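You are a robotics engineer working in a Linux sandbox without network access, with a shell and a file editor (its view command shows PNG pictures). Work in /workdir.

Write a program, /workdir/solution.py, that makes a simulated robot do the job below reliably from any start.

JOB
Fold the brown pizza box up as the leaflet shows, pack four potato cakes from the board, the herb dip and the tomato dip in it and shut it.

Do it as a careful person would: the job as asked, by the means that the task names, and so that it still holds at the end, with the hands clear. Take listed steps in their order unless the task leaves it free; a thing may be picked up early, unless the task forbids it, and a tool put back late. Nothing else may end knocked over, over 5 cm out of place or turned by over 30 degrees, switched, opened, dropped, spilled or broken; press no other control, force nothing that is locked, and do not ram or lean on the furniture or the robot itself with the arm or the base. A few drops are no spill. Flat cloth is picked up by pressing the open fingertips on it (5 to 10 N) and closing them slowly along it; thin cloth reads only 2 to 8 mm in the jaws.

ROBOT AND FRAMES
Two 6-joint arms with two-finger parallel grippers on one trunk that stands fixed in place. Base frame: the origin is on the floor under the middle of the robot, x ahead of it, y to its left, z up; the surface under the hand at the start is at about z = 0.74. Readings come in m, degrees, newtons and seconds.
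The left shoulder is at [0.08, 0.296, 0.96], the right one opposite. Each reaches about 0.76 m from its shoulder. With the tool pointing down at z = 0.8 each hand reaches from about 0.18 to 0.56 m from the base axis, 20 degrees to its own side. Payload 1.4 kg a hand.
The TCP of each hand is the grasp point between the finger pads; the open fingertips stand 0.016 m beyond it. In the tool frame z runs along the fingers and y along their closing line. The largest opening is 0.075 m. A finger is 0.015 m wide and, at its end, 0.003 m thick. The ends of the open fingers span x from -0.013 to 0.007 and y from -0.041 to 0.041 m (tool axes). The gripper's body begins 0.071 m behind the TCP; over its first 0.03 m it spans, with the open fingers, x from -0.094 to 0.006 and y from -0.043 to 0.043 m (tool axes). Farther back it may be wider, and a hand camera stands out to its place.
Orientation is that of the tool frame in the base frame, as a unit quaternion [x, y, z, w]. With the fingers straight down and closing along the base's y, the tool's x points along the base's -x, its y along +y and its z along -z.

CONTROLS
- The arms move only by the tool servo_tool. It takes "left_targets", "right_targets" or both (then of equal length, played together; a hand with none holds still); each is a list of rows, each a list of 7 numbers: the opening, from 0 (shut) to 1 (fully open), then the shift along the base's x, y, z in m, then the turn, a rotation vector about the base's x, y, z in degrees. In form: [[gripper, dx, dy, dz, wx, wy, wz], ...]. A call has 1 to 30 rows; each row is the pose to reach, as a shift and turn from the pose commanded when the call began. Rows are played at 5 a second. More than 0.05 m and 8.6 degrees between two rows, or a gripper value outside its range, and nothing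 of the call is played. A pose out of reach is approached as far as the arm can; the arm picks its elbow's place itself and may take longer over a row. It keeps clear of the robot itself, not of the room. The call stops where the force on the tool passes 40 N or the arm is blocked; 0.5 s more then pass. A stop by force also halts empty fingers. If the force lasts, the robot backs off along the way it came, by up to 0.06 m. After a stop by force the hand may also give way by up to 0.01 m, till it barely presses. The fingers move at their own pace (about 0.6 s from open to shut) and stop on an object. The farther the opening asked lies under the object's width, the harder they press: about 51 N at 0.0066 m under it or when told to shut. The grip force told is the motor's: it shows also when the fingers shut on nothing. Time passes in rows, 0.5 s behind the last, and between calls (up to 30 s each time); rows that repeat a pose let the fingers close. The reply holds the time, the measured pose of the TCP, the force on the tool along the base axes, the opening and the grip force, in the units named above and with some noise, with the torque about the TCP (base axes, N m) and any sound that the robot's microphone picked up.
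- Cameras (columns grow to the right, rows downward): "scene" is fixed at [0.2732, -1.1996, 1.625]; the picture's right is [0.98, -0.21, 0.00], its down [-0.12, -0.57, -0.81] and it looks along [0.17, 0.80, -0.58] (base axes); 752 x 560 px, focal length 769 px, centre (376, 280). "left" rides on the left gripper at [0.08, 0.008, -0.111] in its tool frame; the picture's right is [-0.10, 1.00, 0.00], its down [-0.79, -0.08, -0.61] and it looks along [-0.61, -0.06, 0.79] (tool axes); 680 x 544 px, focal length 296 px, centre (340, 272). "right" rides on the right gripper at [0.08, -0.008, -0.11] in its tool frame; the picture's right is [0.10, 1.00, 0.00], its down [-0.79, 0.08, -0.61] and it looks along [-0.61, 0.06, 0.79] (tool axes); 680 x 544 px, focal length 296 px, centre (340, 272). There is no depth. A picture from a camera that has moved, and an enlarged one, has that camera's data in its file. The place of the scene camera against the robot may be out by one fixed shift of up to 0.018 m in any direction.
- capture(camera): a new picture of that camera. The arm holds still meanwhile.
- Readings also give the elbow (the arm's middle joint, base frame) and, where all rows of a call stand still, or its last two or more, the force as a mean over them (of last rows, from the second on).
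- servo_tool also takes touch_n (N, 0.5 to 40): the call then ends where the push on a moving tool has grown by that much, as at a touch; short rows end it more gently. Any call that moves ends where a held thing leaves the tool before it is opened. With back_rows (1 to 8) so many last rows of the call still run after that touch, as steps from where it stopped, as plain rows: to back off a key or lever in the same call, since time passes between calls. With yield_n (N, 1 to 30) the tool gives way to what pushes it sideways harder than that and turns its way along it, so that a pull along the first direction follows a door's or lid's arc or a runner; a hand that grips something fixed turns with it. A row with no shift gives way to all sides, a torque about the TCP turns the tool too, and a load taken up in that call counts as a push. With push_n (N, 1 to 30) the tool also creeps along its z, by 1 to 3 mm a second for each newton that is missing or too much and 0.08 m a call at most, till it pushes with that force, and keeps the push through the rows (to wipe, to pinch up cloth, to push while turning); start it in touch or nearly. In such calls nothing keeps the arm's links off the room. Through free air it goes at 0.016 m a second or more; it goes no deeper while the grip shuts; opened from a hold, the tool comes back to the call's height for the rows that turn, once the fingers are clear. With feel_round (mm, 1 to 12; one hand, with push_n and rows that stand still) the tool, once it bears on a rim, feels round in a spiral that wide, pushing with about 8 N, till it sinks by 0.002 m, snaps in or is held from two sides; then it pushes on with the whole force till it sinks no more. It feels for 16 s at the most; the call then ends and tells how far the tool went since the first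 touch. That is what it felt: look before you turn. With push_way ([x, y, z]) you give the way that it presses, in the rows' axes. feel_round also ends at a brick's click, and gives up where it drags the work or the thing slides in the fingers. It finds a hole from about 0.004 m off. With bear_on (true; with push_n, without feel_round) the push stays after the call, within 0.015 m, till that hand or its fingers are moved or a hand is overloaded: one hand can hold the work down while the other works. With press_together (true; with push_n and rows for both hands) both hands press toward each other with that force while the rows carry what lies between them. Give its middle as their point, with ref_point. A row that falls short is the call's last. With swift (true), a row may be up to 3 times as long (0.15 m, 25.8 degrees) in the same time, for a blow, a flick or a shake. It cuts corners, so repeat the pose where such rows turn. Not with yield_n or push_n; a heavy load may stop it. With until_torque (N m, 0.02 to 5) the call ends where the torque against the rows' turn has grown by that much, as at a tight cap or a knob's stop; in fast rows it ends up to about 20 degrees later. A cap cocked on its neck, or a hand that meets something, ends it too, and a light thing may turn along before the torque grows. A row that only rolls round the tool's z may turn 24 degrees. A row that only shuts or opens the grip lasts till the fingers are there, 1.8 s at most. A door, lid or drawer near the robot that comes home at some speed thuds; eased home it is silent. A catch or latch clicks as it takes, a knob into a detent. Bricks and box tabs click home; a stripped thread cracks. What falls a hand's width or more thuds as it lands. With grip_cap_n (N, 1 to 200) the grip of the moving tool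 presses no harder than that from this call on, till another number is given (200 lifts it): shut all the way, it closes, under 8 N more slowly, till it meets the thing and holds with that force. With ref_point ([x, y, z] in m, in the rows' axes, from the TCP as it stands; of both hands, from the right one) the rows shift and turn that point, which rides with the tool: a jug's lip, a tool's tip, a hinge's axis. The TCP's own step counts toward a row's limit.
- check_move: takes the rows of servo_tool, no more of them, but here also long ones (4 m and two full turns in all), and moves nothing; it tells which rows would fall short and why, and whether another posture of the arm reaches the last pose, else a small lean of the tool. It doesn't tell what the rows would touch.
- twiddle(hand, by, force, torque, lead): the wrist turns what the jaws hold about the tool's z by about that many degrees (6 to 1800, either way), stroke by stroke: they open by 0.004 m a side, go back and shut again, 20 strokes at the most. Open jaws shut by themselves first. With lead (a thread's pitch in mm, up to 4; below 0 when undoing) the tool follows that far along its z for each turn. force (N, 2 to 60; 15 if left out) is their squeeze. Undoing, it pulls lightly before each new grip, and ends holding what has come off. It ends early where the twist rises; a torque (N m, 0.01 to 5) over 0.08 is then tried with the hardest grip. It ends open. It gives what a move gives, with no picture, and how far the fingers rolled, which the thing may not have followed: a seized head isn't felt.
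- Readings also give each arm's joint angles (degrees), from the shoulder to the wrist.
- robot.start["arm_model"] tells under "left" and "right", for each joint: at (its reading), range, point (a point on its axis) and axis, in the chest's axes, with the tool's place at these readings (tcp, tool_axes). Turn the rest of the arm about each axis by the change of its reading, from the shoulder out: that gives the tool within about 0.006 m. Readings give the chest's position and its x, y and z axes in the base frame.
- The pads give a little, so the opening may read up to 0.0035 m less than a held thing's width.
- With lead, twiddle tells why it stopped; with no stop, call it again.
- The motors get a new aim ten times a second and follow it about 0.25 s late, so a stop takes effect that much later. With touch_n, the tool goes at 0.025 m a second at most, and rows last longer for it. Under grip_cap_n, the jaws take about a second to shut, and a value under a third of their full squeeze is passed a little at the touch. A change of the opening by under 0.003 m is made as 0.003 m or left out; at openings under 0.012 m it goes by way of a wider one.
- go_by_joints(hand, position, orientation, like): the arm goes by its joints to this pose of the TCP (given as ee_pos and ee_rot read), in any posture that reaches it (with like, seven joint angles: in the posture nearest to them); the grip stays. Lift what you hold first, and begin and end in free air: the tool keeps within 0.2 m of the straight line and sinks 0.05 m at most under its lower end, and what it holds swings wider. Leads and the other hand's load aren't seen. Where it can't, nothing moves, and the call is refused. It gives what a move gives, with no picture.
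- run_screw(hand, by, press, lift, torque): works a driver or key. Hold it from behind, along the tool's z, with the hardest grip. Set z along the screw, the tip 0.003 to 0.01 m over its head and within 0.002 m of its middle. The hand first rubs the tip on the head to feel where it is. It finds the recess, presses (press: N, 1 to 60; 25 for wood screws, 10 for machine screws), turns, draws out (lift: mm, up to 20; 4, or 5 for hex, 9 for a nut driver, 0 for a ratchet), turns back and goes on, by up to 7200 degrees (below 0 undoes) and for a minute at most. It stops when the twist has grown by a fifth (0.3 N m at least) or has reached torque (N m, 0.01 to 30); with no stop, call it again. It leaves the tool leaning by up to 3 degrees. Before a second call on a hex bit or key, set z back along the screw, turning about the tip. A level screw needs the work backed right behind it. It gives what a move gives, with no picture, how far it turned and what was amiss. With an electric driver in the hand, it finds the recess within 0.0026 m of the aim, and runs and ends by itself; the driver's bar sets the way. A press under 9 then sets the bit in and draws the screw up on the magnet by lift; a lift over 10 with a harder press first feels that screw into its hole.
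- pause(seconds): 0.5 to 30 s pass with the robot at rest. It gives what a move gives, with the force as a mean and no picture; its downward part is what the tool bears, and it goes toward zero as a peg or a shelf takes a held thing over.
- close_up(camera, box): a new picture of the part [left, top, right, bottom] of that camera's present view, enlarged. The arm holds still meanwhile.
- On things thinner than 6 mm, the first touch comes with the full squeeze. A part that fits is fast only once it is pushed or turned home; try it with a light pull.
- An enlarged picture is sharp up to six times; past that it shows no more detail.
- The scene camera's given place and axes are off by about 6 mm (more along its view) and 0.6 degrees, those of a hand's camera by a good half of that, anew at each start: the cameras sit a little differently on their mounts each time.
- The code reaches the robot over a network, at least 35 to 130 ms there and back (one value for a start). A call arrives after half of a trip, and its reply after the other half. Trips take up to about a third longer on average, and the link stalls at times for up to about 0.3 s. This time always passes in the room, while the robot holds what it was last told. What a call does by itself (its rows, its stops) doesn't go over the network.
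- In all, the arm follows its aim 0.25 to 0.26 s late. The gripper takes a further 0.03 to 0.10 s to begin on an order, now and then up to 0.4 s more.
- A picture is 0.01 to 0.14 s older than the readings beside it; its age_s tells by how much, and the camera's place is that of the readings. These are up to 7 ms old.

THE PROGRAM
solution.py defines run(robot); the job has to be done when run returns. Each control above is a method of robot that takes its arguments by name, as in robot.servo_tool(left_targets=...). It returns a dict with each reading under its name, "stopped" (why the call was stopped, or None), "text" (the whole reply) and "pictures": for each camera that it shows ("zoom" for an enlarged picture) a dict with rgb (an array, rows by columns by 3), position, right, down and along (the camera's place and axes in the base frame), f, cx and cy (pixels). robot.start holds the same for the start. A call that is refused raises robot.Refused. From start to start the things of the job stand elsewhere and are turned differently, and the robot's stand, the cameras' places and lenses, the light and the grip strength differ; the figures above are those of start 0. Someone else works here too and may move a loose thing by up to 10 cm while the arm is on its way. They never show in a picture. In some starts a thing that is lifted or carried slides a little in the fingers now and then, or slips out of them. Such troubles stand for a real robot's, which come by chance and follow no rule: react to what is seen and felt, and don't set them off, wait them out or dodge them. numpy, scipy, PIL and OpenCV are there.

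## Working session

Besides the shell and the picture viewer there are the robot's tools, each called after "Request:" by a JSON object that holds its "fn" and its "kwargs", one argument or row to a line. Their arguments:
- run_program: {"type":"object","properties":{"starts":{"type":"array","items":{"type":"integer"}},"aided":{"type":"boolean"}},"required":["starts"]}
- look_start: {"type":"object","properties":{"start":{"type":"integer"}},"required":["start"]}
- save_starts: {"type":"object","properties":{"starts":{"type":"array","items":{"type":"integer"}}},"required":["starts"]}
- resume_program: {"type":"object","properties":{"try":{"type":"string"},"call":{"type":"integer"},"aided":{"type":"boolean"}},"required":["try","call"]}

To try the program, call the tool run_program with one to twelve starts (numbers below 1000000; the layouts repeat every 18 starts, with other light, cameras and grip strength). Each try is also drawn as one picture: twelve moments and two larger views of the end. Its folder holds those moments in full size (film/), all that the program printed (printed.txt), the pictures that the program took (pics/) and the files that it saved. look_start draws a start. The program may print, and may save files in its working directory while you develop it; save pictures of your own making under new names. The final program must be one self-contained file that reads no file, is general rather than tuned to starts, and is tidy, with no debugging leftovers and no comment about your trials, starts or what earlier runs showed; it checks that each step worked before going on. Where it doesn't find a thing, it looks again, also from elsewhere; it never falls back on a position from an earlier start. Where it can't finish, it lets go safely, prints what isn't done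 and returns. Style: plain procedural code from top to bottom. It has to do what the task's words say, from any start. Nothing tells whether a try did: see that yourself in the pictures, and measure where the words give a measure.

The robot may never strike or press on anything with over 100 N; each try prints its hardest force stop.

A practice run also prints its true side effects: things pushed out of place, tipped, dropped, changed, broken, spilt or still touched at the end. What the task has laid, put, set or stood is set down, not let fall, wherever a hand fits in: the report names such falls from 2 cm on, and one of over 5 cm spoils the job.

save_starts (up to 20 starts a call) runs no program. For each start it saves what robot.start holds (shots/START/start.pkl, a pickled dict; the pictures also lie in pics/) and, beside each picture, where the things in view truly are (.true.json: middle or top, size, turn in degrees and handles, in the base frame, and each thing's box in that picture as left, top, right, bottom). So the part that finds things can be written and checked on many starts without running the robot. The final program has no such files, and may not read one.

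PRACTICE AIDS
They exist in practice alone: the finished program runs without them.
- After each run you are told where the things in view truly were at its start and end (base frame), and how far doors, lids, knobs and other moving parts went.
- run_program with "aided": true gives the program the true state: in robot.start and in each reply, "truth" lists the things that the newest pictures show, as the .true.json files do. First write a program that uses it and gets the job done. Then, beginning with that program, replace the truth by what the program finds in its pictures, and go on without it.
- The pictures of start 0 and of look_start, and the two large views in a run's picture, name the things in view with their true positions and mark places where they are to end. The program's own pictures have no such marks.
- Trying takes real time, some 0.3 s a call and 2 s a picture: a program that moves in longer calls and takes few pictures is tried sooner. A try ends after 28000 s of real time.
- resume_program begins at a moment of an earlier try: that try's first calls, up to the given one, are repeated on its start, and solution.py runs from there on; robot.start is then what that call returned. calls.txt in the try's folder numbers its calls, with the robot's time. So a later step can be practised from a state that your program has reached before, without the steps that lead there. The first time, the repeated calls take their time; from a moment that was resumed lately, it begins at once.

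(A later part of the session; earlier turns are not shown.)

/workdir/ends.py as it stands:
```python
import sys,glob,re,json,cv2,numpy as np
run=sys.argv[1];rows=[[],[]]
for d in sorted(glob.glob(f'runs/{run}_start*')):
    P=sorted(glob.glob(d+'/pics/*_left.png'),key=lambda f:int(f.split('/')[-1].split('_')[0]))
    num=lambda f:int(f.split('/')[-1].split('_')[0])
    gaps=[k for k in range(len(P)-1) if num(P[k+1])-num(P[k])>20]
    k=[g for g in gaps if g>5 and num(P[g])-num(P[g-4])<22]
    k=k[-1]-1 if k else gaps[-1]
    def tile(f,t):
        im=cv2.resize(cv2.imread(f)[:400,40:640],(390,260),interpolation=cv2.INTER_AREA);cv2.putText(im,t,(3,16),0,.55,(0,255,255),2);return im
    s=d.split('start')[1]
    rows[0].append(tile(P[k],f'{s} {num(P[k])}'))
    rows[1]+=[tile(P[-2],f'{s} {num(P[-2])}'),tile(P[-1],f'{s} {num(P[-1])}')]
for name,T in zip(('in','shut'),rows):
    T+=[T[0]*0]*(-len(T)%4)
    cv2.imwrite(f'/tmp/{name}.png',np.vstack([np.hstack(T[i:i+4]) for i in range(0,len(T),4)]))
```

Request:
{"fn": "run_program", "kwargs": {
  "starts": [155,156,157,158,159,160,161,162,163,164,165,166]
}}

```text
start 155: the program ran to its end; ended at 1882 s after 1346 calls; force stops 1, the hardest at 40 N; side effects: none; picture: runs/166_start155/film.png
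truly, at the start (base frame, m): brown pizza box middle [0.523, -0.253, 0.741], turned 150.0 degrees; potato cake middle [0.617, 0.015, 0.758], turned -104.0 degrees; brown pizza box inside top [0.522, -0.254, 0.743], turned 150.0 degrees; potato cake middle [0.551, 0.121, 0.758], turned 106.0 degrees; potato cake middle [0.636, 0.099, 0.758], turned -34.0 degrees; potato cake middle [0.533, 0.037, 0.758], turned 36.0 degrees; herb dip middle [0.444, 0.058, 0.761], turned 76.0 degrees; tomato dip middle [0.465, 0.142, 0.761], turned 76.0 degrees; brown pizza box right side middle [0.417, -0.191, 0.741], turned to 0.0 degrees (shut 90.0, open 0.0); brown pizza box right front ear middle [0.482, -0.081, 0.741], turned to -0.0 degrees (shut 90.0, open 0.0); brown pizza box right back ear middle [0.354, -0.301, 0.741], turned to 0.0 degrees (shut 90.0, open 0.0); brown pizza box front wall middle [0.587, -0.143, 0.741], turned to -0.0 degrees (shut 90.0, open 0.0); brown pizza box back wall middle [0.459, -0.363, 0.741], turned to -0.0 degrees (shut 90.0, open 0.0); brown pizza box right lid wing middle [0.299, -0.414, 0.741], turned to 0.0 degrees (shut 90.0, open 0.0); brown pizza box wall top middle [0.602, -0.118, 0.741], turned to -0.0 degrees (shut 90.0, open 0.0); board middle [0.54, 0.079, 0.744], turned 76.0 degrees
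truly, at the end (base frame, m): brown pizza box wall top middle [0.369, 0.002, 0.793], turned to 83.5 degrees (shut 90.0, open 0.0); brown pizza box front wall middle [0.369, 0.006, 0.767], turned to 89.5 degrees (shut 90.0, open 0.0); brown pizza box inner wall middle [0.369, -0.001, 0.768], turned to 96.3 degrees (shut 90.0, open 0.0); brown pizza box back wall middle [0.381, -0.199, 0.767], turned to 87.6 degrees (shut 90.0, open 0.0); board middle [0.542, 0.088, 0.744], turned 74.0 degrees
truly, parts that move: brown pizza box right side turns from 90 (shut) to 0 (open) degrees: 0 at the start, 0 to 136.7 on the way, 89.9 at the end; brown pizza box right front ear turns from 90 (shut) to 0 (open) degrees: -0 at the start, -7.4 to 165.1 on the way, 89.6 at the end; brown pizza box right back ear turns from 90 (shut) to 0 (open) degrees: 0 at the start, -7.6 to 163.1 on the way, 89.5 at the end; brown pizza box front wall turns from 90 (shut) to 0 (open) degrees: -0 at the start, -1 to 90.6 on the way, 89.5 at the end; brown pizza box back wall turns from 90 (shut) to 0 (open) degrees: -0 at the start, -0.5 to 90.5 on the way, 87.6 at the end; brown pizza box right lid wing turns from 90 (shut) to 0 (open) degrees: 0 at the start, 0 to 124.8 on the way, 90.4 at the end; brown pizza box wall top turns from 90 (shut) to 0 (open) degrees: -0 at the start, -0 to 86.7 on the way, 83.5 at the end; brown pizza box lid flap turns from 90 (shut) to 0 (open) degrees: 0 at the start, 0 to 106.6 on the way, 84.7 at the end
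Hitch in lift_stroke: stopped in row 14 (right hand): the force on the tool passed its limit at 40 N (the readings are from after the stop); the commanded pose is now the measured one
The box is folded, packed and shut.

start 156: the program ran to its end; ended at 1943 s after 1404 calls; force stops 2, the hardest at 40 N; side effects: none; picture: runs/166_start156/film.png
truly, at the start (base frame, m): brown pizza box middle [0.483, -0.223, 0.741], turned 167.0 degrees; potato cake middle [0.544, 0.108, 0.758], turned -79.0 degrees; brown pizza box inside top [0.483, -0.225, 0.743], turned 167.0 degrees; potato cake middle [0.525, 0.192, 0.758], turned -9.0 degrees; potato cake middle [0.438, 0.176, 0.758], turned 131.0 degrees; potato cake middle [0.458, 0.092, 0.758], turned 61.0 degrees; herb dip middle [0.369, 0.074, 0.761], turned 101.0 degrees; tomato dip middle [0.352, 0.158, 0.761], turned 101.0 degrees; brown pizza box right front ear middle [0.393, -0.072, 0.741], turned to -0.0 degrees (shut 90.0, open 0.0); brown pizza box right side middle [0.364, -0.196, 0.741], turned to 0.0 degrees (shut 90.0, open 0.0); brown pizza box right back ear middle [0.336, -0.32, 0.741], turned to 0.0 degrees (shut 90.0, open 0.0); brown pizza box front wall middle [0.511, -0.099, 0.741], turned to -0.0 degrees (shut 90.0, open 0.0); brown pizza box wall top middle [0.518, -0.071, 0.741], turned to -0.0 degrees (shut 90.0, open 0.0); brown pizza box inner wall middle [0.524, -0.043, 0.741], turned to 0.0 degrees (shut 90.0, open 0.0); board middle [0.447, 0.133, 0.744], turned 101.0 degrees; brown pizza box back wall middle [0.455, -0.348, 0.741], turned to -0.0 degrees (shut 90.0, open 0.0)
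truly, at the end (base frame, m): board middle [0.447, 0.133, 0.744], turned 101.0 degrees; brown pizza box wall top middle [0.401, 0.014, 0.793], turned to 82.0 degrees (shut 90.0, open 0.0); brown pizza box front wall middle [0.4, 0.017, 0.767], turned to 89.5 degrees (shut 90.0, open 0.0); brown pizza box inner wall middle [0.401, 0.01, 0.768], turned to 97.3 degrees (shut 90.0, open 0.0); brown pizza box back wall middle [0.42, -0.186, 0.767], turned to 87.6 degrees (shut 90.0, open 0.0)
truly, parts that move: brown pizza box right front ear turns from 90 (shut) to 0 (open) degrees: -0 at the start, -1 to 161.9 on the way, 89.6 at the end; brown pizza box right side turns from 90 (shut) to 0 (open) degrees: 0 at the start, 0 to 125.6 on the way, 90.2 at the end; brown pizza box right back ear turns from 90 (shut) to 0 (open) degrees: 0 at the start, -0.5 to 161.2 on the way, 89.5 at the end; brown pizza box front wall turns from 90 (shut) to 0 (open) degrees: -0 at the start, -0.9 to 90.6 on the way, 89.5 at the end; brown pizza box wall top turns from 90 (shut) to 0 (open) degrees: -0 at the start, -0 to 86.2 on the way, 82 at the end; brown pizza box inner wall turns from 90 (shut) to 0 (open) degrees: 0 at the start, 0 to 123.7 on the way, 97.3 at the end; brown pizza box back wall turns from 90 (shut) to 0 (open) degrees: -0 at the start, -0.3 to 90.5 on the way, 87.6 at the end; brown pizza box right lid wing turns from 90 (shut) to 0 (open) degrees: 0 at the start, 0 to 128.7 on the way, 90.2 at the end
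Hitch in lift_stroke: stopped in row 13 (right hand): the force on the tool passed its limit at 40 N (the readings are from after the stop); the commanded pose is now the measured one
Hitch in lift_stroke: stopped in row 12 (right hand): the force on the tool passed its limit at 40 N (the readings are from after the stop); the commanded pose is now the measured one
The box is folded, packed and shut.

start 157: the program ran to its end; ended at 2008 s after 1406 calls; force stops 0; side effects: none; picture: runs/166_start157/film.png
truly, at the start (base frame, m): brown pizza box middle [0.512, -0.174, 0.741], turned 177.0 degrees; potato cake middle [0.431, 0.198, 0.758], turned 97.0 degrees; brown pizza box inside top [0.512, -0.176, 0.743], turned 177.0 degrees; potato cake middle [0.517, 0.208, 0.758], turned -123.0 degrees; potato cake middle [0.531, 0.123, 0.758], turned -53.0 degrees; potato cake middle [0.444, 0.113, 0.758], turned 167.0 degrees; herb dip middle [0.607, 0.221, 0.761], turned -83.0 degrees; tomato dip middle [0.618, 0.136, 0.761], turned -83.0 degrees; brown pizza box right side middle [0.39, -0.167, 0.741], turned to 0.0 degrees (shut 90.0, open 0.0); brown pizza box right front ear middle [0.398, -0.04, 0.741], turned to -0.0 degrees (shut 90.0, open 0.0); brown pizza box right back ear middle [0.383, -0.293, 0.741], turned to 0.0 degrees (shut 90.0, open 0.0); brown pizza box front wall middle [0.52, -0.047, 0.741], turned to -0.0 degrees (shut 90.0, open 0.0); brown pizza box wall top middle [0.521, -0.018, 0.741], turned to -0.0 degrees (shut 90.0, open 0.0); brown pizza box inner wall middle [0.523, 0.01, 0.741], turned to 0.0 degrees (shut 90.0, open 0.0); brown pizza box back wall middle [0.504, -0.301, 0.741], turned to -0.0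 degrees (shut 90.0, open 0.0); brown pizza box right lid wing middle [0.385, -0.42, 0.741], turned to 0.0 degrees (shut 90.0, open 0.0)
truly, at the end (base frame, m): board middle [0.525, 0.167, 0.744], turned -83.0 degrees; brown pizza box wall top middle [0.387, 0.031, 0.793], turned to 81.0 degrees (shut 90.0, open 0.0); brown pizza box front wall middle [0.386, 0.035, 0.767], turned to 89.5 degrees (shut 90.0, open 0.0); brown pizza box inner wall middle [0.387, 0.028, 0.768], turned to 98.2 degrees (shut 90.0, open 0.0); brown pizza box back wall middle [0.404, -0.169, 0.767], turned to 87.6 degrees (shut 90.0, open 0.0)
truly, parts that move: brown pizza box right side turns from 90 (shut) to 0 (open) degrees: 0 at the start, 0 to 125.5 on the way, 90.1 at the end; brown pizza box right front ear turns from 90 (shut) to 0 (open) degrees: -0 at the start, -1 to 92.7 on the way, 89.6 at the end; brown pizza box right back ear turns from 90 (shut) to 0 (open) degrees: 0 at the start, -1 to 90.1 on the way, 89.5 at the end; brown pizza box front wall turns from 90 (shut) to 0 (open) degrees: -0 at the start, -1 to 90.7 on the way, 89.5 at the end; brown pizza box wall top turns from 90 (shut) to 0 (open) degrees: -0 at the start, -0 to 83.8 on the way, 81 at the end; brown pizza box inner wall turns from 90 (shut) to 0 (open) degrees: 0 at the start, -1.4 to 121.3 on the way, 98.2 at the end; brown pizza box back wall turns from 90 (shut) to 0 (open) degrees: -0 at the start, -0.4 to 90.5 on the way, 87.6 at the end; brown pizza box right lid wing turns from 90 (shut) to 0 (open) degrees: 0 at the start, 0 to 127.9 on the way, 90.2 at the end
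The box is folded, packed and shut.

start 158: the program ran to its end; ended at 2018 s after 1429 calls; force stops 1, the hardest at 40 N; side effects: none; picture: runs/166_start158/film.png
truly, at the start (base frame, m): brown pizza box middle [0.469, -0.302, 0.741], turned 172.0 degrees; potato cake middle [0.533, 0.118, 0.758], turned 144.0 degrees; brown pizza box inside top [0.469, -0.303, 0.743], turned 172.0 degrees; potato cake middle [0.448, 0.109, 0.758], turned -146.0 degrees; potato cake middle [0.528, 0.205, 0.758], turned 4.0 degrees; potato cake middle [0.442, 0.197, 0.758], turned 74.0 degrees; herb dip middle [0.541, 0.028, 0.761], turned -176.0 degrees; tomato dip middle [0.455, 0.021, 0.761], turned -176.0 degrees; brown pizza box right front ear middle [0.365, -0.159, 0.741], turned to -0.0 degrees (shut 90.0, open 0.0); brown pizza box right side middle [0.348, -0.285, 0.741], turned to 0.0 degrees (shut 90.0, open 0.0); brown pizza box wall top middle [0.49, -0.147, 0.741], turned to -0.0 degrees (shut 90.0, open 0.0); brown pizza box inner wall middle [0.494, -0.119, 0.741], turned to 0.0 degrees (shut 90.0, open 0.0); brown pizza box front wall middle [0.486, -0.175, 0.741], turned to -0.0 degrees (shut 90.0, open 0.0); board middle [0.492, 0.112, 0.744], turned -176.0 degrees; brown pizza box right back ear middle [0.332, -0.411, 0.741], turned to 0.0 degrees (shut 90.0, open 0.0); brown pizza box left front ear middle [0.607, -0.191, 0.741], turned to -0.0 degrees (shut 90.0, open 0.0)
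truly, at the end (base frame, m): brown pizza box back wall middle [0.34, -0.229, 0.767], turned to 87.8 degrees (shut 90.0, open 0.0); board middle [0.493, 0.122, 0.744], turned -177.0 degrees; brown pizza box wall top middle [0.331, -0.028, 0.793], turned to 79.3 degrees (shut 90.0, open 0.0); brown pizza box front wall middle [0.331, -0.025, 0.767], turned to 89.6 degrees (shut 90.0, open 0.0); brown pizza box inner wall middle [0.331, -0.032, 0.769], turned to 99.7 degrees (shut 90.0, open 0.0)
truly, parts that move: brown pizza box right front ear turns from 90 (shut) to 0 (open) degrees: -0 at the start, -1.3 to 162.5 on the way, 89.6 at the end; brown pizza box right side turns from 90 (shut) to 0 (open) degrees: 0 at the start, 0 to 129.8 on the way, 90 at the end; brown pizza box wall top turns from 90 (shut) to 0 (open) degrees: -0 at the start, -0 to 82.1 on the way, 79.3 at the end; brown pizza box inner wall turns from 90 (shut) to 0 (open) degrees: 0 at the start, -0.8 to 125.9 on the way, 99.7 at the end; brown pizza box front wall turns from 90 (shut) to 0 (open) degrees: -0 at the start, -1 to 90.6 on the way, 89.6 at the end; brown pizza box right back ear turns from 90 (shut) to 0 (open) degrees: 0 at the start, -1.3 to 161.3 on the way, 89.5 at the end; brown pizza box left front ear turns from 90 (shut) to 0 (open) degrees: -0 at the start, -27.8 to 153.2 on the way, 89.6 at the end; brown pizza box right lid wing turns from 90 (shut) to 0 (open) degrees: 0 at the start, 0 to 124.6 on the way, 90.6 at the end
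Hitch in roll_front: stopped in row 2 (right hand): the force on the tool passed its limit at 40 N (the readings are from after the stop); the commanded pose is now the measured one
Hitch in transfer: the tomato dip is not where it was
The box is folded, packed and shut.

start 159: the program ran to its end; ended at 1828 s after 1320 calls; force stops 0; side effects: none; picture: runs/166_start159/film.png
truly, at the start (base frame, m): brown pizza box middle [0.441, -0.233, 0.741], turned 154.0 degrees; potato cake middle [0.496, 0.166, 0.758], turned -61.0 degrees; brown pizza box inside top [0.441, -0.234, 0.743], turned 154.0 degrees; potato cake middle [0.453, 0.241, 0.758], turned 9.0 degrees; potato cake middle [0.419, 0.125, 0.758], turned 79.0 degrees; potato cake middle [0.375, 0.199, 0.758], turned 149.0 degrees; herb dip middle [0.34, 0.08, 0.761], turned 119.0 degrees; tomato dip middle [0.298, 0.156, 0.761], turned 119.0 degrees; board middle [0.396, 0.161, 0.744], turned 119.0 degrees; brown pizza box right side middle [0.332, -0.178, 0.741], turned to 0.0 degrees (shut 90.0, open 0.0); brown pizza box right front ear middle [0.389, -0.064, 0.741], turned to -0.0 degrees (shut 90.0, open 0.0); brown pizza box right back ear middle [0.276, -0.292, 0.741], turned to 0.0 degrees (shut 90.0, open 0.0); brown pizza box front wall middle [0.498, -0.119, 0.741], turned to -0.0 degrees (shut 90.0, open 0.0); brown pizza box wall top middle [0.511, -0.093, 0.741], turned to -0.0 degrees (shut 90.0, open 0.0); brown pizza box inner wall middle [0.523, -0.068, 0.741], turned to 0.0 degrees (shut 90.0, open 0.0); brown pizza box back wall middle [0.385, -0.347, 0.741], turned to -0.0 degrees (shut 90.0, open 0.0)
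truly, at the end (base frame, m): board middle [0.396, 0.162, 0.744], turned 119.0 degrees; brown pizza box wall top middle [0.399, 0.024, 0.799], turned to 80.2 degrees (shut 90.0, open 0.0); brown pizza box front wall middle [0.399, 0.028, 0.773], turned to 89.5 degrees (shut 90.0, open 0.0); brown pizza box inner wall middle [0.4, 0.021, 0.774], turned to 98.9 degrees (shut 90.0, open 0.0)
truly, parts that move: brown pizza box right side turns from 90 (shut) to 0 (open) degrees: 0 at the start, 0 to 129.6 on the way, 90 at the end; brown pizza box right front ear turns from 90 (shut) to 0 (open) degrees: -0 at the start, -0.8 to 164.2 on the way, 89.6 at the end; brown pizza box right back ear turns from 90 (shut) to 0 (open) degrees: 0 at the start, -0.6 to 162.6 on the way, 89.5 at the end; brown pizza box front wall turns from 90 (shut) to 0 (open) degrees: -0 at the start, -0.9 to 90.5 on the way, 89.5 at the end; brown pizza box wall top turns from 90 (shut) to 0 (open) degrees: -0 at the start, -0 to 83 on the way, 80.2 at the end; brown pizza box inner wall turns from 90 (shut) to 0 (open) degrees: 0 at the start, -0.4 to 121.2 on the way, 98.9 at the end; brown pizza box back wall turns from 90 (shut) to 0 (open) degrees: -0 at the start, -0.4 to 90.5 on the way, 87.6 at the end; brown pizza box lid flap turns from 90 (shut) to 0 (open) degrees: 0 at the start, 0 to 101.1 on the way, 85.5 at the end
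Hitch in roll_front: a move fell short
The box is folded, packed and shut.

start 160: the program ran to its end; ended at 1820 s after 1315 calls; force stops 1, the hardest at 40 N; side effects: none; picture: runs/166_start160/film.png
truly, at the start (base frame, m): brown pizza box middle [0.386, -0.291, 0.741], turned 171.0 degrees; potato cake middle [0.356, 0.113, 0.758], turned -140.0 degrees; brown pizza box inside top [0.386, -0.293, 0.743], turned 171.0 degrees; potato cake middle [0.271, 0.13, 0.758], turned 80.0 degrees; potato cake middle [0.344, 0.028, 0.758], turned -70.0 degrees; potato cake middle [0.257, 0.045, 0.758], turned 150.0 degrees; herb dip middle [0.446, 0.098, 0.761], turned -100.0 degrees; tomato dip middle [0.43, 0.013, 0.761], turned -100.0 degrees; board middle [0.352, 0.072, 0.744], turned -100.0 degrees; brown pizza box right front ear middle [0.284, -0.147, 0.741], turned to -0.0 degrees (shut 90.0, open 0.0); brown pizza box front wall middle [0.405, -0.165, 0.741], turned to -0.0 degrees (shut 90.0, open 0.0); brown pizza box right side middle [0.265, -0.273, 0.741], turned to 0.0 degrees (shut 90.0, open 0.0); brown pizza box wall top middle [0.409, -0.137, 0.741], turned to -0.0 degrees (shut 90.0, open 0.0); brown pizza box inner wall middle [0.414, -0.109, 0.741], turned to 0.0 degrees (shut 90.0, open 0.0); brown pizza box left front ear middle [0.526, -0.183, 0.741], turned to -0.0 degrees (shut 90.0, open 0.0); brown pizza box right back ear middle [0.247, -0.398, 0.741], turned to 0.0 degrees (shut 90.0, open 0.0)
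truly, at the end (base frame, m): board middle [0.351, 0.078, 0.744], turned -99.0 degrees; brown pizza box back wall middle [0.338, -0.233, 0.767], turned to 88.0 degrees (shut 90.0, open 0.0); brown pizza box wall top middle [0.325, -0.032, 0.793], turned to 80.2 degrees (shut 90.0, open 0.0); brown pizza box front wall middle [0.325, -0.029, 0.767], turned to 89.5 degrees (shut 90.0, open 0.0); brown pizza box inner wall middle [0.325, -0.036, 0.769], turned to 98.9 degrees (shut 90.0, open 0.0); brown pizza box right lid wing middle [0.24, -0.14, 0.769], turned to 91.0 degrees (shut 90.0, open 0.0); brown pizza box lid middle [0.332, -0.137, 0.789], turned to 93.9 degrees (shut 90.0, open 0.0); brown pizza box right side middle [0.235, -0.137, 0.767], turned to 90.1 degrees (shut 90.0, open 0.0)
truly, parts that move: brown pizza box right front ear turns from 90 (shut) to 0 (open) degrees: -0 at the start, -1.3 to 163.3 on the way, 89.6 at the end; brown pizza box front wall turns from 90 (shut) to 0 (open) degrees: -0 at the start, -1 to 90.6 on the way, 89.5 at the end; brown pizza box right side turns from 90 (shut) to 0 (open) degrees: 0 at the start, 0 to 97.4 on the way, 90.1 at the end; brown pizza box wall top turns from 90 (shut) to 0 (open) degrees: -0 at the start, -0 to 84.1 on the way, 80.2 at the end; brown pizza box inner wall turns from 90 (shut) to 0 (open) degrees: 0 at the start, -1.4 to 122.1 on the way, 98.9 at the end; brown pizza box left front ear turns from 90 (shut) to 0 (open) degrees: -0 at the start, -27.9 to 158 on the way, 89.6 at the end; brown pizza box right back ear turns from 90 (shut) to 0 (open) degrees: 0 at the start, -1.3 to 163.5 on the way, 89.5 at the end; brown pizza box right lid wing turns from 90 (shut) to 0 (open) degrees: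 0 at the start, 0 to 126.5 on the way, 91 at the end
Hitch in lift_stroke: stopped in row 8 (right hand): the force on the tool passed its limit at 40 N (the readings are from after the stop); the commanded pose is now the measured one
The box is folded, packed and shut.

start 161: the program ran to its end; ended at 1797 s after 1320 calls; force stops 1, the hardest at 40 N; side effects: none; picture: runs/166_start161/film.png
truly, at the start (base frame, m): brown pizza box middle [0.532, -0.142, 0.741], turned 169.0 degrees; potato cake middle [0.39, 0.214, 0.758], turned 107.0 degrees; brown pizza box inside top [0.531, -0.144, 0.743], turned 169.0 degrees; potato cake middle [0.417, 0.133, 0.758], turned 177.0 degrees; potato cake middle [0.502, 0.157, 0.758], turned -43.0 degrees; potato cake middle [0.474, 0.239, 0.758], turned -113.0 degrees; herb dip middle [0.561, 0.266, 0.761], turned -73.0 degrees; tomato dip middle [0.586, 0.183, 0.761], turned -73.0 degrees; board middle [0.489, 0.199, 0.744], turned -73.0 degrees; brown pizza box right side middle [0.412, -0.119, 0.741], turned to 0.0 degrees (shut 90.0, open 0.0); brown pizza box right front ear middle [0.436, 0.006, 0.741], turned to -0.0 degrees (shut 90.0, open 0.0); brown pizza box right back ear middle [0.388, -0.244, 0.741], turned to 0.0 degrees (shut 90.0, open 0.0); brown pizza box inner wall middle [0.567, 0.039, 0.741], turned to 0.0 degrees (shut 90.0, open 0.0); brown pizza box wall top middle [0.561, 0.011, 0.741], turned to -0.0 degrees (shut 90.0, open 0.0); brown pizza box front wall middle [0.556, -0.017, 0.741], turned to -0.0 degrees (shut 90.0, open 0.0); brown pizza box right lid wing middle [0.374, -0.369, 0.741], turned to 0.0 degrees (shut 90.0, open 0.0)
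truly, at the end (base frame, m): board middle [0.489, 0.199, 0.744], turned -73.0 degrees; brown pizza box wall top middle [0.395, 0.032, 0.793], turned to 82.9 degrees (shut 90.0, open 0.0); brown pizza box front wall middle [0.395, 0.035, 0.767], turned to 89.5 degrees (shut 90.0, open 0.0); brown pizza box inner wall middle [0.395, 0.028, 0.768], turned to 96.3 degrees (shut 90.0, open 0.0); brown pizza box back wall middle [0.409, -0.169, 0.767], turned to 87.6 degrees (shut 90.0, open 0.0)
truly, parts that move: brown pizza box right side turns from 90 (shut) to 0 (open) degrees: 0 at the start, 0 to 130 on the way, 90.2 at the end; brown pizza box right front ear turns from 90 (shut) to 0 (open) degrees: -0 at the start, -1 to 162.7 on the way, 89.6 at the end; brown pizza box right back ear turns from 90 (shut) to 0 (open) degrees: 0 at the start, -0.6 to 162 on the way, 89.5 at the end; brown pizza box inner wall turns from 90 (shut) to 0 (open) degrees: 0 at the start, 0 to 121.9 on the way, 96.3 at the end; brown pizza box wall top turns from 90 (shut) to 0 (open) degrees: -0 at the start, -0 to 86 on the way, 82.9 at the end; brown pizza box front wall turns from 90 (shut) to 0 (open) degrees: -0 at the start, -1 to 90.6 on the way, 89.5 at the end; brown pizza box right lid wing turns from 90 (shut) to 0 (open) degrees: 0 at the start, 0 to 128.7 on the way, 90.3 at the end; brown pizza box back wall turns from 90 (shut) to 0 (open) degrees: -0 at the start, -0.3 to 90.5 on the way, 87.6 at the end
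Hitch in lift_stroke: stopped in row 14 (right hand): the force on the tool passed its limit at 40 N (the readings are from after the stop); the commanded pose is now the measured one
The box is folded, packed and shut.

start 162: the program ran to its end; ended at 1706 s after 1239 calls; force stops 0; side effects: none; picture: runs/166_start162/film.png
truly, at the start (base frame, m): brown pizza box middle [0.413, -0.176, 0.741], turned -142.0 degrees; potato cake middle [0.521, 0.132, 0.758], turned -109.0 degrees; brown pizza box inside top [0.414, -0.177, 0.743], turned -142.0 degrees; potato cake middle [0.547, 0.214, 0.758], turned -39.0 degrees; potato cake middle [0.464, 0.244, 0.758], turned 101.0 degrees; potato cake middle [0.439, 0.162, 0.758], turned 31.0 degrees; herb dip middle [0.353, 0.19, 0.761], turned 71.0 degrees; tomato dip middle [0.381, 0.271, 0.761], turned 71.0 degrees; brown pizza box inner wall middle [0.299, -0.031, 0.741], turned to 0.0 degrees (shut 90.0, open 0.0); brown pizza box wall top middle [0.317, -0.053, 0.741], turned to -0.0 degrees (shut 90.0, open 0.0); brown pizza box front wall middle [0.335, -0.076, 0.741], turned to -0.0 degrees (shut 90.0, open 0.0); board middle [0.45, 0.202, 0.744], turned 71.0 degrees; brown pizza box right front ear middle [0.239, -0.151, 0.741], turned to -0.0 degrees (shut 90.0, open 0.0); brown pizza box left front ear middle [0.43, 0.0, 0.741], turned to -0.0 degrees (shut 90.0, open 0.0); brown pizza box right side middle [0.317, -0.251, 0.741], turned to 0.0 degrees (shut 90.0, open 0.0); brown pizza box left side middle [0.509, -0.1, 0.741], turned to 0.0 degrees (shut 90.0, open 0.0)
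truly, at the end (base frame, m): board middle [0.45, 0.202, 0.744], turned 71.0 degrees; brown pizza box wall top middle [0.398, 0.024, 0.793], turned to 82.8 degrees (shut 90.0, open 0.0); brown pizza box front wall middle [0.398, 0.027, 0.767], turned to 89.5 degrees (shut 90.0, open 0.0); brown pizza box inner wall middle [0.398, 0.02, 0.768], turned to 96.9 degrees (shut 90.0, open 0.0); brown pizza box back wall middle [0.406, -0.177, 0.767], turned to 87.6 degrees (shut 90.0, open 0.0)
truly, parts that move: brown pizza box inner wall turns from 90 (shut) to 0 (open) degrees: 0 at the start, 0 to 121.5 on the way, 96.9 at the end; brown pizza box wall top turns from 90 (shut) to 0 (open) degrees: -0 at the start, -0 to 85.7 on the way, 82.8 at the end; brown pizza box front wall turns from 90 (shut) to 0 (open) degrees: -0 at the start, -1 to 90.6 on the way, 89.5 at the end; brown pizza box right front ear turns from 90 (shut) to 0 (open) degrees: -0 at the start, -1.3 to 163.9 on the way, 89.6 at the end; brown pizza box left front ear turns from 90 (shut) to 0 (open) degrees: -0 at the start, -27.8 to 161.2 on the way, 89.6 at the end; brown pizza box right side turns from 90 (shut) to 0 (open) degrees: 0 at the start, 0 to 128.7 on the way, 90 at the end; brown pizza box left side turns from 90 (shut) to 0 (open) degrees: 0 at the start, 0 to 147.9 on the way, 89.6 at the end; brown pizza box right back ear turns from 90 (shut) to 0 (open) degrees: 0 at the start, -1.3 to 162.4 on the way, 89.5 at the end
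The box is folded, packed and shut.

start 163: the program ran to its end; ended at 1892 s after 1334 calls; force stops 1, the hardest at 40 N; side effects: none; picture: runs/166_start163/film.png
truly, at the start (base frame, m): brown pizza box middle [0.497, -0.201, 0.741], turned -149.0 degrees; potato cake middle [0.464, 0.222, 0.758], turned 80.0 degrees; brown pizza box inside top [0.498, -0.203, 0.743], turned -149.0 degrees; potato cake middle [0.45, 0.137, 0.758], turned 150.0 degrees; potato cake middle [0.537, 0.12, 0.758], turned -70.0 degrees; potato cake middle [0.549, 0.205, 0.758], turned -140.0 degrees; herb dip middle [0.639, 0.19, 0.761], turned -100.0 degrees; tomato dip middle [0.623, 0.105, 0.761], turned -100.0 degrees; brown pizza box right front ear middle [0.327, -0.155, 0.741], turned to -0.0 degrees (shut 90.0, open 0.0); brown pizza box inner wall middle [0.401, -0.043, 0.741], turned to 0.0 degrees (shut 90.0, open 0.0); brown pizza box wall top middle [0.416, -0.068, 0.741], turned to -0.0 degrees (shut 90.0, open 0.0); brown pizza box front wall middle [0.431, -0.092, 0.741], turned to -0.0 degrees (shut 90.0, open 0.0); brown pizza box right side middle [0.393, -0.264, 0.741], turned to 0.0 degrees (shut 90.0, open 0.0); brown pizza box left front ear middle [0.535, -0.029, 0.741], turned to -0.0 degrees (shut 90.0, open 0.0); brown pizza box left side middle [0.601, -0.138, 0.741], turned to 0.0 degrees (shut 90.0, open 0.0); brown pizza box right back ear middle [0.458, -0.373, 0.741], turned to 0.0 degrees (shut 90.0, open 0.0)
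truly, at the end (base frame, m): brown pizza box middle [0.391, -0.074, 0.741], turned -178.0 degrees; board middle [0.545, 0.163, 0.744], turned -100.0 degrees; brown pizza box wall top middle [0.387, 0.024, 0.793], turned to 85.1 degrees (shut 90.0, open 0.0); brown pizza box front wall middle [0.387, 0.027, 0.767], turned to 89.5 degrees (shut 90.0, open 0.0); brown pizza box inner wall middle [0.387, 0.02, 0.768], turned to 94.1 degrees (shut 90.0, open 0.0); brown pizza box back wall middle [0.395, -0.177, 0.767], turned to 87.6 degrees (shut 90.0, open 0.0)
truly, parts that move: brown pizza box right front ear turns from 90 (shut) to 0 (open) degrees: -0 at the start, -0.8 to 164.2 on the way, 89.6 at the end; brown pizza box inner wall turns from 90 (shut) to 0 (open) degrees: 0 at the start, 0 to 120.2 on the way, 94.1 at the end; brown pizza box wall top turns from 90 (shut) to 0 (open) degrees: -0 at the start, -0 to 88 on the way, 85.1 at the end; brown pizza box front wall turns from 90 (shut) to 0 (open) degrees: -0 at the start, -1 to 91 on the way, 89.5 at the end; brown pizza box right side turns from 90 (shut) to 0 (open) degrees: 0 at the start, 0 to 124.2 on the way, 90.1 at the end; brown pizza box left front ear turns from 90 (shut) to 0 (open) degrees: -0 at the start, -27.8 to 162.1 on the way, 89.6 at the end; brown pizza box left side turns from 90 (shut) to 0 (open) degrees: 0 at the start, 0 to 148.1 on the way, 89.6 at the end; brown pizza box right back ear turns from 90 (shut) to 0 (open) degrees: 0 at the start, -0.8 to 161 on the way, 89.5 at the end
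Hitch in lift_stroke: stopped in row 10 (right hand): the force on the tool passed its limit at 40 N (the readings are from after the stop); the commanded pose is now the measured one
The box is folded, packed and shut.

start 164: the program ran to its end; ended at 1919 s after 1381 calls; force stops 0; side effects: none; picture: runs/166_start164/film.png
truly, at the start (base frame, m): brown pizza box middle [0.472, -0.199, 0.741], turned 180.0 degrees; potato cake middle [0.529, 0.287, 0.758], turned 1.0 degrees; brown pizza box inside top [0.472, -0.2, 0.743], turned 180.0 degrees; potato cake middle [0.529, 0.2, 0.758], turned 141.0 degrees; potato cake middle [0.443, 0.284, 0.758], turned 71.0 degrees; potato cake middle [0.443, 0.196, 0.758], turned -149.0 degrees; herb dip middle [0.531, 0.109, 0.761], turned -179.0 degrees; tomato dip middle [0.445, 0.108, 0.761], turned -179.0 degrees; brown pizza box right front ear middle [0.351, -0.07, 0.741], turned to -0.0 degrees (shut 90.0, open 0.0); brown pizza box right side middle [0.35, -0.198, 0.741], turned to 0.0 degrees (shut 90.0, open 0.0); board middle [0.487, 0.196, 0.744], turned -179.0 degrees; brown pizza box front wall middle [0.473, -0.071, 0.741], turned to -0.0 degrees (shut 90.0, open 0.0); brown pizza box wall top middle [0.474, -0.042, 0.741], turned to -0.0 degrees (shut 90.0, open 0.0); brown pizza box inner wall middle [0.474, -0.014, 0.741], turned to 0.0 degrees (shut 90.0, open 0.0); brown pizza box right back ear middle [0.35, -0.324, 0.741], turned to 0.0 degrees (shut 90.0, open 0.0); brown pizza box left front ear middle [0.595, -0.072, 0.741], turned to -0.0 degrees (shut 90.0, open 0.0)
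truly, at the end (base frame, m): brown pizza box middle [0.404, -0.062, 0.741], turned -174.0 degrees; board middle [0.487, 0.196, 0.744], turned -179.0 degrees; brown pizza box wall top middle [0.394, 0.036, 0.793], turned to 80.7 degrees (shut 90.0, open 0.0); brown pizza box front wall middle [0.394, 0.04, 0.767], turned to 89.5 degrees (shut 90.0, open 0.0); brown pizza box inner wall middle [0.395, 0.033, 0.769], turned to 98.4 degrees (shut 90.0, open 0.0); brown pizza box back wall middle [0.415, -0.164, 0.767], turned to 87.6 degrees (shut 90.0, open 0.0)
truly, parts that move: brown pizza box right front ear turns from 90 (shut) to 0 (open) degrees: -0 at the start, -1.3 to 163.3 on the way, 89.6 at the end; brown pizza box right side turns from 90 (shut) to 0 (open) degrees: 0 at the start, 0 to 123.1 on the way, 90.3 at the end; brown pizza box front wall turns from 90 (shut) to 0 (open) degrees: -0 at the start, -1 to 92.3 on the way, 89.5 at the end; brown pizza box wall top turns from 90 (shut) to 0 (open) degrees: -0 at the start, -0 to 83.8 on the way, 80.7 at the end; brown pizza box inner wall turns from 90 (shut) to 0 (open) degrees: 0 at the start, -1.1 to 121.8 on the way, 98.4 at the end; brown pizza box right back ear turns from 90 (shut) to 0 (open) degrees: 0 at the start, -1.3 to 163.6 on the way, 89.5 at the end; brown pizza box left front ear turns from 90 (shut) to 0 (open) degrees: -0 at the start, -22.5 to 150.9 on the way, 89.6 at the end; brown pizza box right lid wing turns from 90 (shut) to 0 (open) degrees: 0 at the start, 0 to 122.9 on the way, 90.2 at the end
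The box is folded, packed and shut.

start 165: the program ran to its end; ended at 1700 s after 1234 calls; force stops 1, the hardest at 40 N; side effects: none; picture: runs/166_start165/film.png
truly, at the start (base frame, m): brown pizza box middle [0.457, -0.194, 0.741], turned 170.0 degrees; potato cake middle [0.482, 0.121, 0.758], turned -156.0 degrees; brown pizza box inside top [0.457, -0.195, 0.743], turned 170.0 degrees; potato cake middle [0.421, 0.182, 0.758], turned 134.0 degrees; potato cake middle [0.485, 0.242, 0.758], turned -86.0 degrees; potato cake middle [0.546, 0.181, 0.758], turned -16.0 degrees; herb dip middle [0.55, 0.305, 0.761], turned -46.0 degrees; tomato dip middle [0.609, 0.243, 0.761], turned -46.0 degrees; brown pizza box right front ear middle [0.359, -0.047, 0.741], turned to -0.0 degrees (shut 90.0, open 0.0); brown pizza box right side middle [0.337, -0.173, 0.741], turned to 0.0 degrees (shut 90.0, open 0.0); brown pizza box front wall middle [0.479, -0.068, 0.741], turned to -0.0 degrees (shut 90.0, open 0.0); brown pizza box wall top middle [0.484, -0.04, 0.741], turned to -0.0 degrees (shut 90.0, open 0.0); brown pizza box inner wall middle [0.489, -0.012, 0.741], turned to 0.0 degrees (shut 90.0, open 0.0); brown pizza box right back ear middle [0.316, -0.298, 0.741], turned to 0.0 degrees (shut 90.0, open 0.0); brown pizza box back wall middle [0.436, -0.319, 0.741], turned to -0.0 degrees (shut 90.0, open 0.0); brown pizza box left front ear middle [0.599, -0.089, 0.741], turned to -0.0 degrees (shut 90.0, open 0.0)
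truly, at the end (base frame, m): board middle [0.516, 0.213, 0.744], turned -46.0 degrees; brown pizza box wall top middle [0.392, 0.026, 0.793], turned to 80.4 degrees (shut 90.0, open 0.0); brown pizza box front wall middle [0.392, 0.029, 0.767], turned to 89.5 degrees (shut 90.0, open 0.0); brown pizza box inner wall middle [0.392, 0.022, 0.769], turned to 99.0 degrees (shut 90.0, open 0.0); brown pizza box back wall middle [0.403, -0.175, 0.767], turned to 87.6 degrees (shut 90.0, open 0.0)
truly, parts that move: brown pizza box right front ear turns from 90 (shut) to 0 (open) degrees: -0 at the start, -0.3 to 163.9 on the way, 89.6 at the end; brown pizza box right side turns from 90 (shut) to 0 (open) degrees: 0 at the start, 0 to 127.2 on the way, 89.6 at the end; brown pizza box front wall turns from 90 (shut) to 0 (open) degrees: -0 at the start, -1 to 90.6 on the way, 89.5 at the end; brown pizza box wall top turns from 90 (shut) to 0 (open) degrees: -0 at the start, -0 to 84.2 on the way, 80.4 at the end; brown pizza box inner wall turns from 90 (shut) to 0 (open) degrees: 0 at the start, 0 to 124.1 on the way, 99 at the end; brown pizza box right back ear turns from 90 (shut) to 0 (open) degrees: 0 at the start, 0 to 162.7 on the way, 89.4 at the end; brown pizza box back wall turns from 90 (shut) to 0 (open) degrees: -0 at the start, -0.7 to 90.5 on the way, 87.6 at the end; brown pizza box left front ear turns from 90 (shut) to 0 (open) degrees: -0 at the start, -25.6 to 156.6 on the way, 89.6 at the end
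Hitch in lift_stroke: stopped in row 10 (right hand): the force on the tool passed its limit at 40 N (the readings are from after the stop); the commanded pose is now the measured one
The box is folded, packed and shut.

start 166: the program ran to its end; ended at 1821 s after 1318 calls; force stops 0; side effects: none; picture: runs/166_start166/film.png
truly, at the start (base frame, m): brown pizza box middle [0.509, -0.236, 0.741], turned 158.0 degrees; potato cake middle [0.569, 0.151, 0.758], turned -22.0 degrees; brown pizza box inside top [0.509, -0.237, 0.743], turned 158.0 degrees; potato cake middle [0.482, 0.069, 0.758], turned 48.0 degrees; potato cake middle [0.568, 0.065, 0.758], turned -92.0 degrees; potato cake middle [0.482, 0.155, 0.758], turned 118.0 degrees; herb dip middle [0.391, 0.071, 0.761], turned 88.0 degrees; tomato dip middle [0.394, 0.157, 0.761], turned 88.0 degrees; brown pizza box right side middle [0.396, -0.189, 0.741], turned to 0.0 degrees (shut 90.0, open 0.0); brown pizza box right front ear middle [0.445, -0.071, 0.741], turned to -0.0 degrees (shut 90.0, open 0.0); brown pizza box right back ear middle [0.348, -0.306, 0.741], turned to 0.0 degrees (shut 90.0, open 0.0); brown pizza box front wall middle [0.558, -0.118, 0.741], turned to -0.0 degrees (shut 90.0, open 0.0); brown pizza box back wall middle [0.461, -0.353, 0.741], turned to -0.0 degrees (shut 90.0, open 0.0); brown pizza box wall top middle [0.569, -0.091, 0.741], turned to -0.0 degrees (shut 90.0, open 0.0); brown pizza box inner wall middle [0.58, -0.065, 0.741], turned to 0.0 degrees (shut 90.0, open 0.0); brown pizza box right lid wing middle [0.309, -0.426, 0.741], turned to 0.0 degrees (shut 90.0, open 0.0)
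truly, at the end (base frame, m): board middle [0.48, 0.111, 0.744], turned 88.0 degrees; brown pizza box wall top middle [0.389, 0.0, 0.793], turned to 82.1 degrees (shut 90.0, open 0.0); brown pizza box front wall middle [0.388, 0.003, 0.767], turned to 89.5 degrees (shut 90.0, open 0.0); brown pizza box inner wall middle [0.389, -0.004, 0.768], turned to 97.1 degrees (shut 90.0, open 0.0); brown pizza box back wall middle [0.41, -0.2, 0.767], turned to 87.6 degrees (shut 90.0, open 0.0)
truly, parts that move: brown pizza box right side turns from 90 (shut) to 0 (open) degrees: 0 at the start, 0 to 128.4 on the way, 89.8 at the end; brown pizza box right front ear turns from 90 (shut) to 0 (open) degrees: -0 at the start, -0.9 to 163.8 on the way, 89.6 at the end; brown pizza box right back ear turns from 90 (shut) to 0 (open) degrees: 0 at the start, -0.6 to 90.2 on the way, 89.5 at the end; brown pizza box front wall turns from 90 (shut) to 0 (open) degrees: -0 at the start, -1 to 90.6 on the way, 89.5 at the end; brown pizza box back wall turns from 90 (shut) to 0 (open) degrees: -0 at the start, -0.4 to 90.5 on the way, 87.6 at the end; brown pizza box wall top turns from 90 (shut) to 0 (open) degrees: -0 at the start, -0 to 85.4 on the way, 82.1 at the end; brown pizza box inner wall turns from 90 (shut) to 0 (open) degrees: 0 at the start, -0.6 to 121.9 on the way, 97.1 at the end; brown pizza box right lid wing turns from 90 (shut) to 0 (open) degrees: 0 at the start, 0 to 125.4 on the way, 90.3 at the end
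Hitch in transfer: the cake is not where it was
The box is folded, packed and shut.
```

```bash
cd /workdir && python ends.py 166
```

```text
(no output)
```

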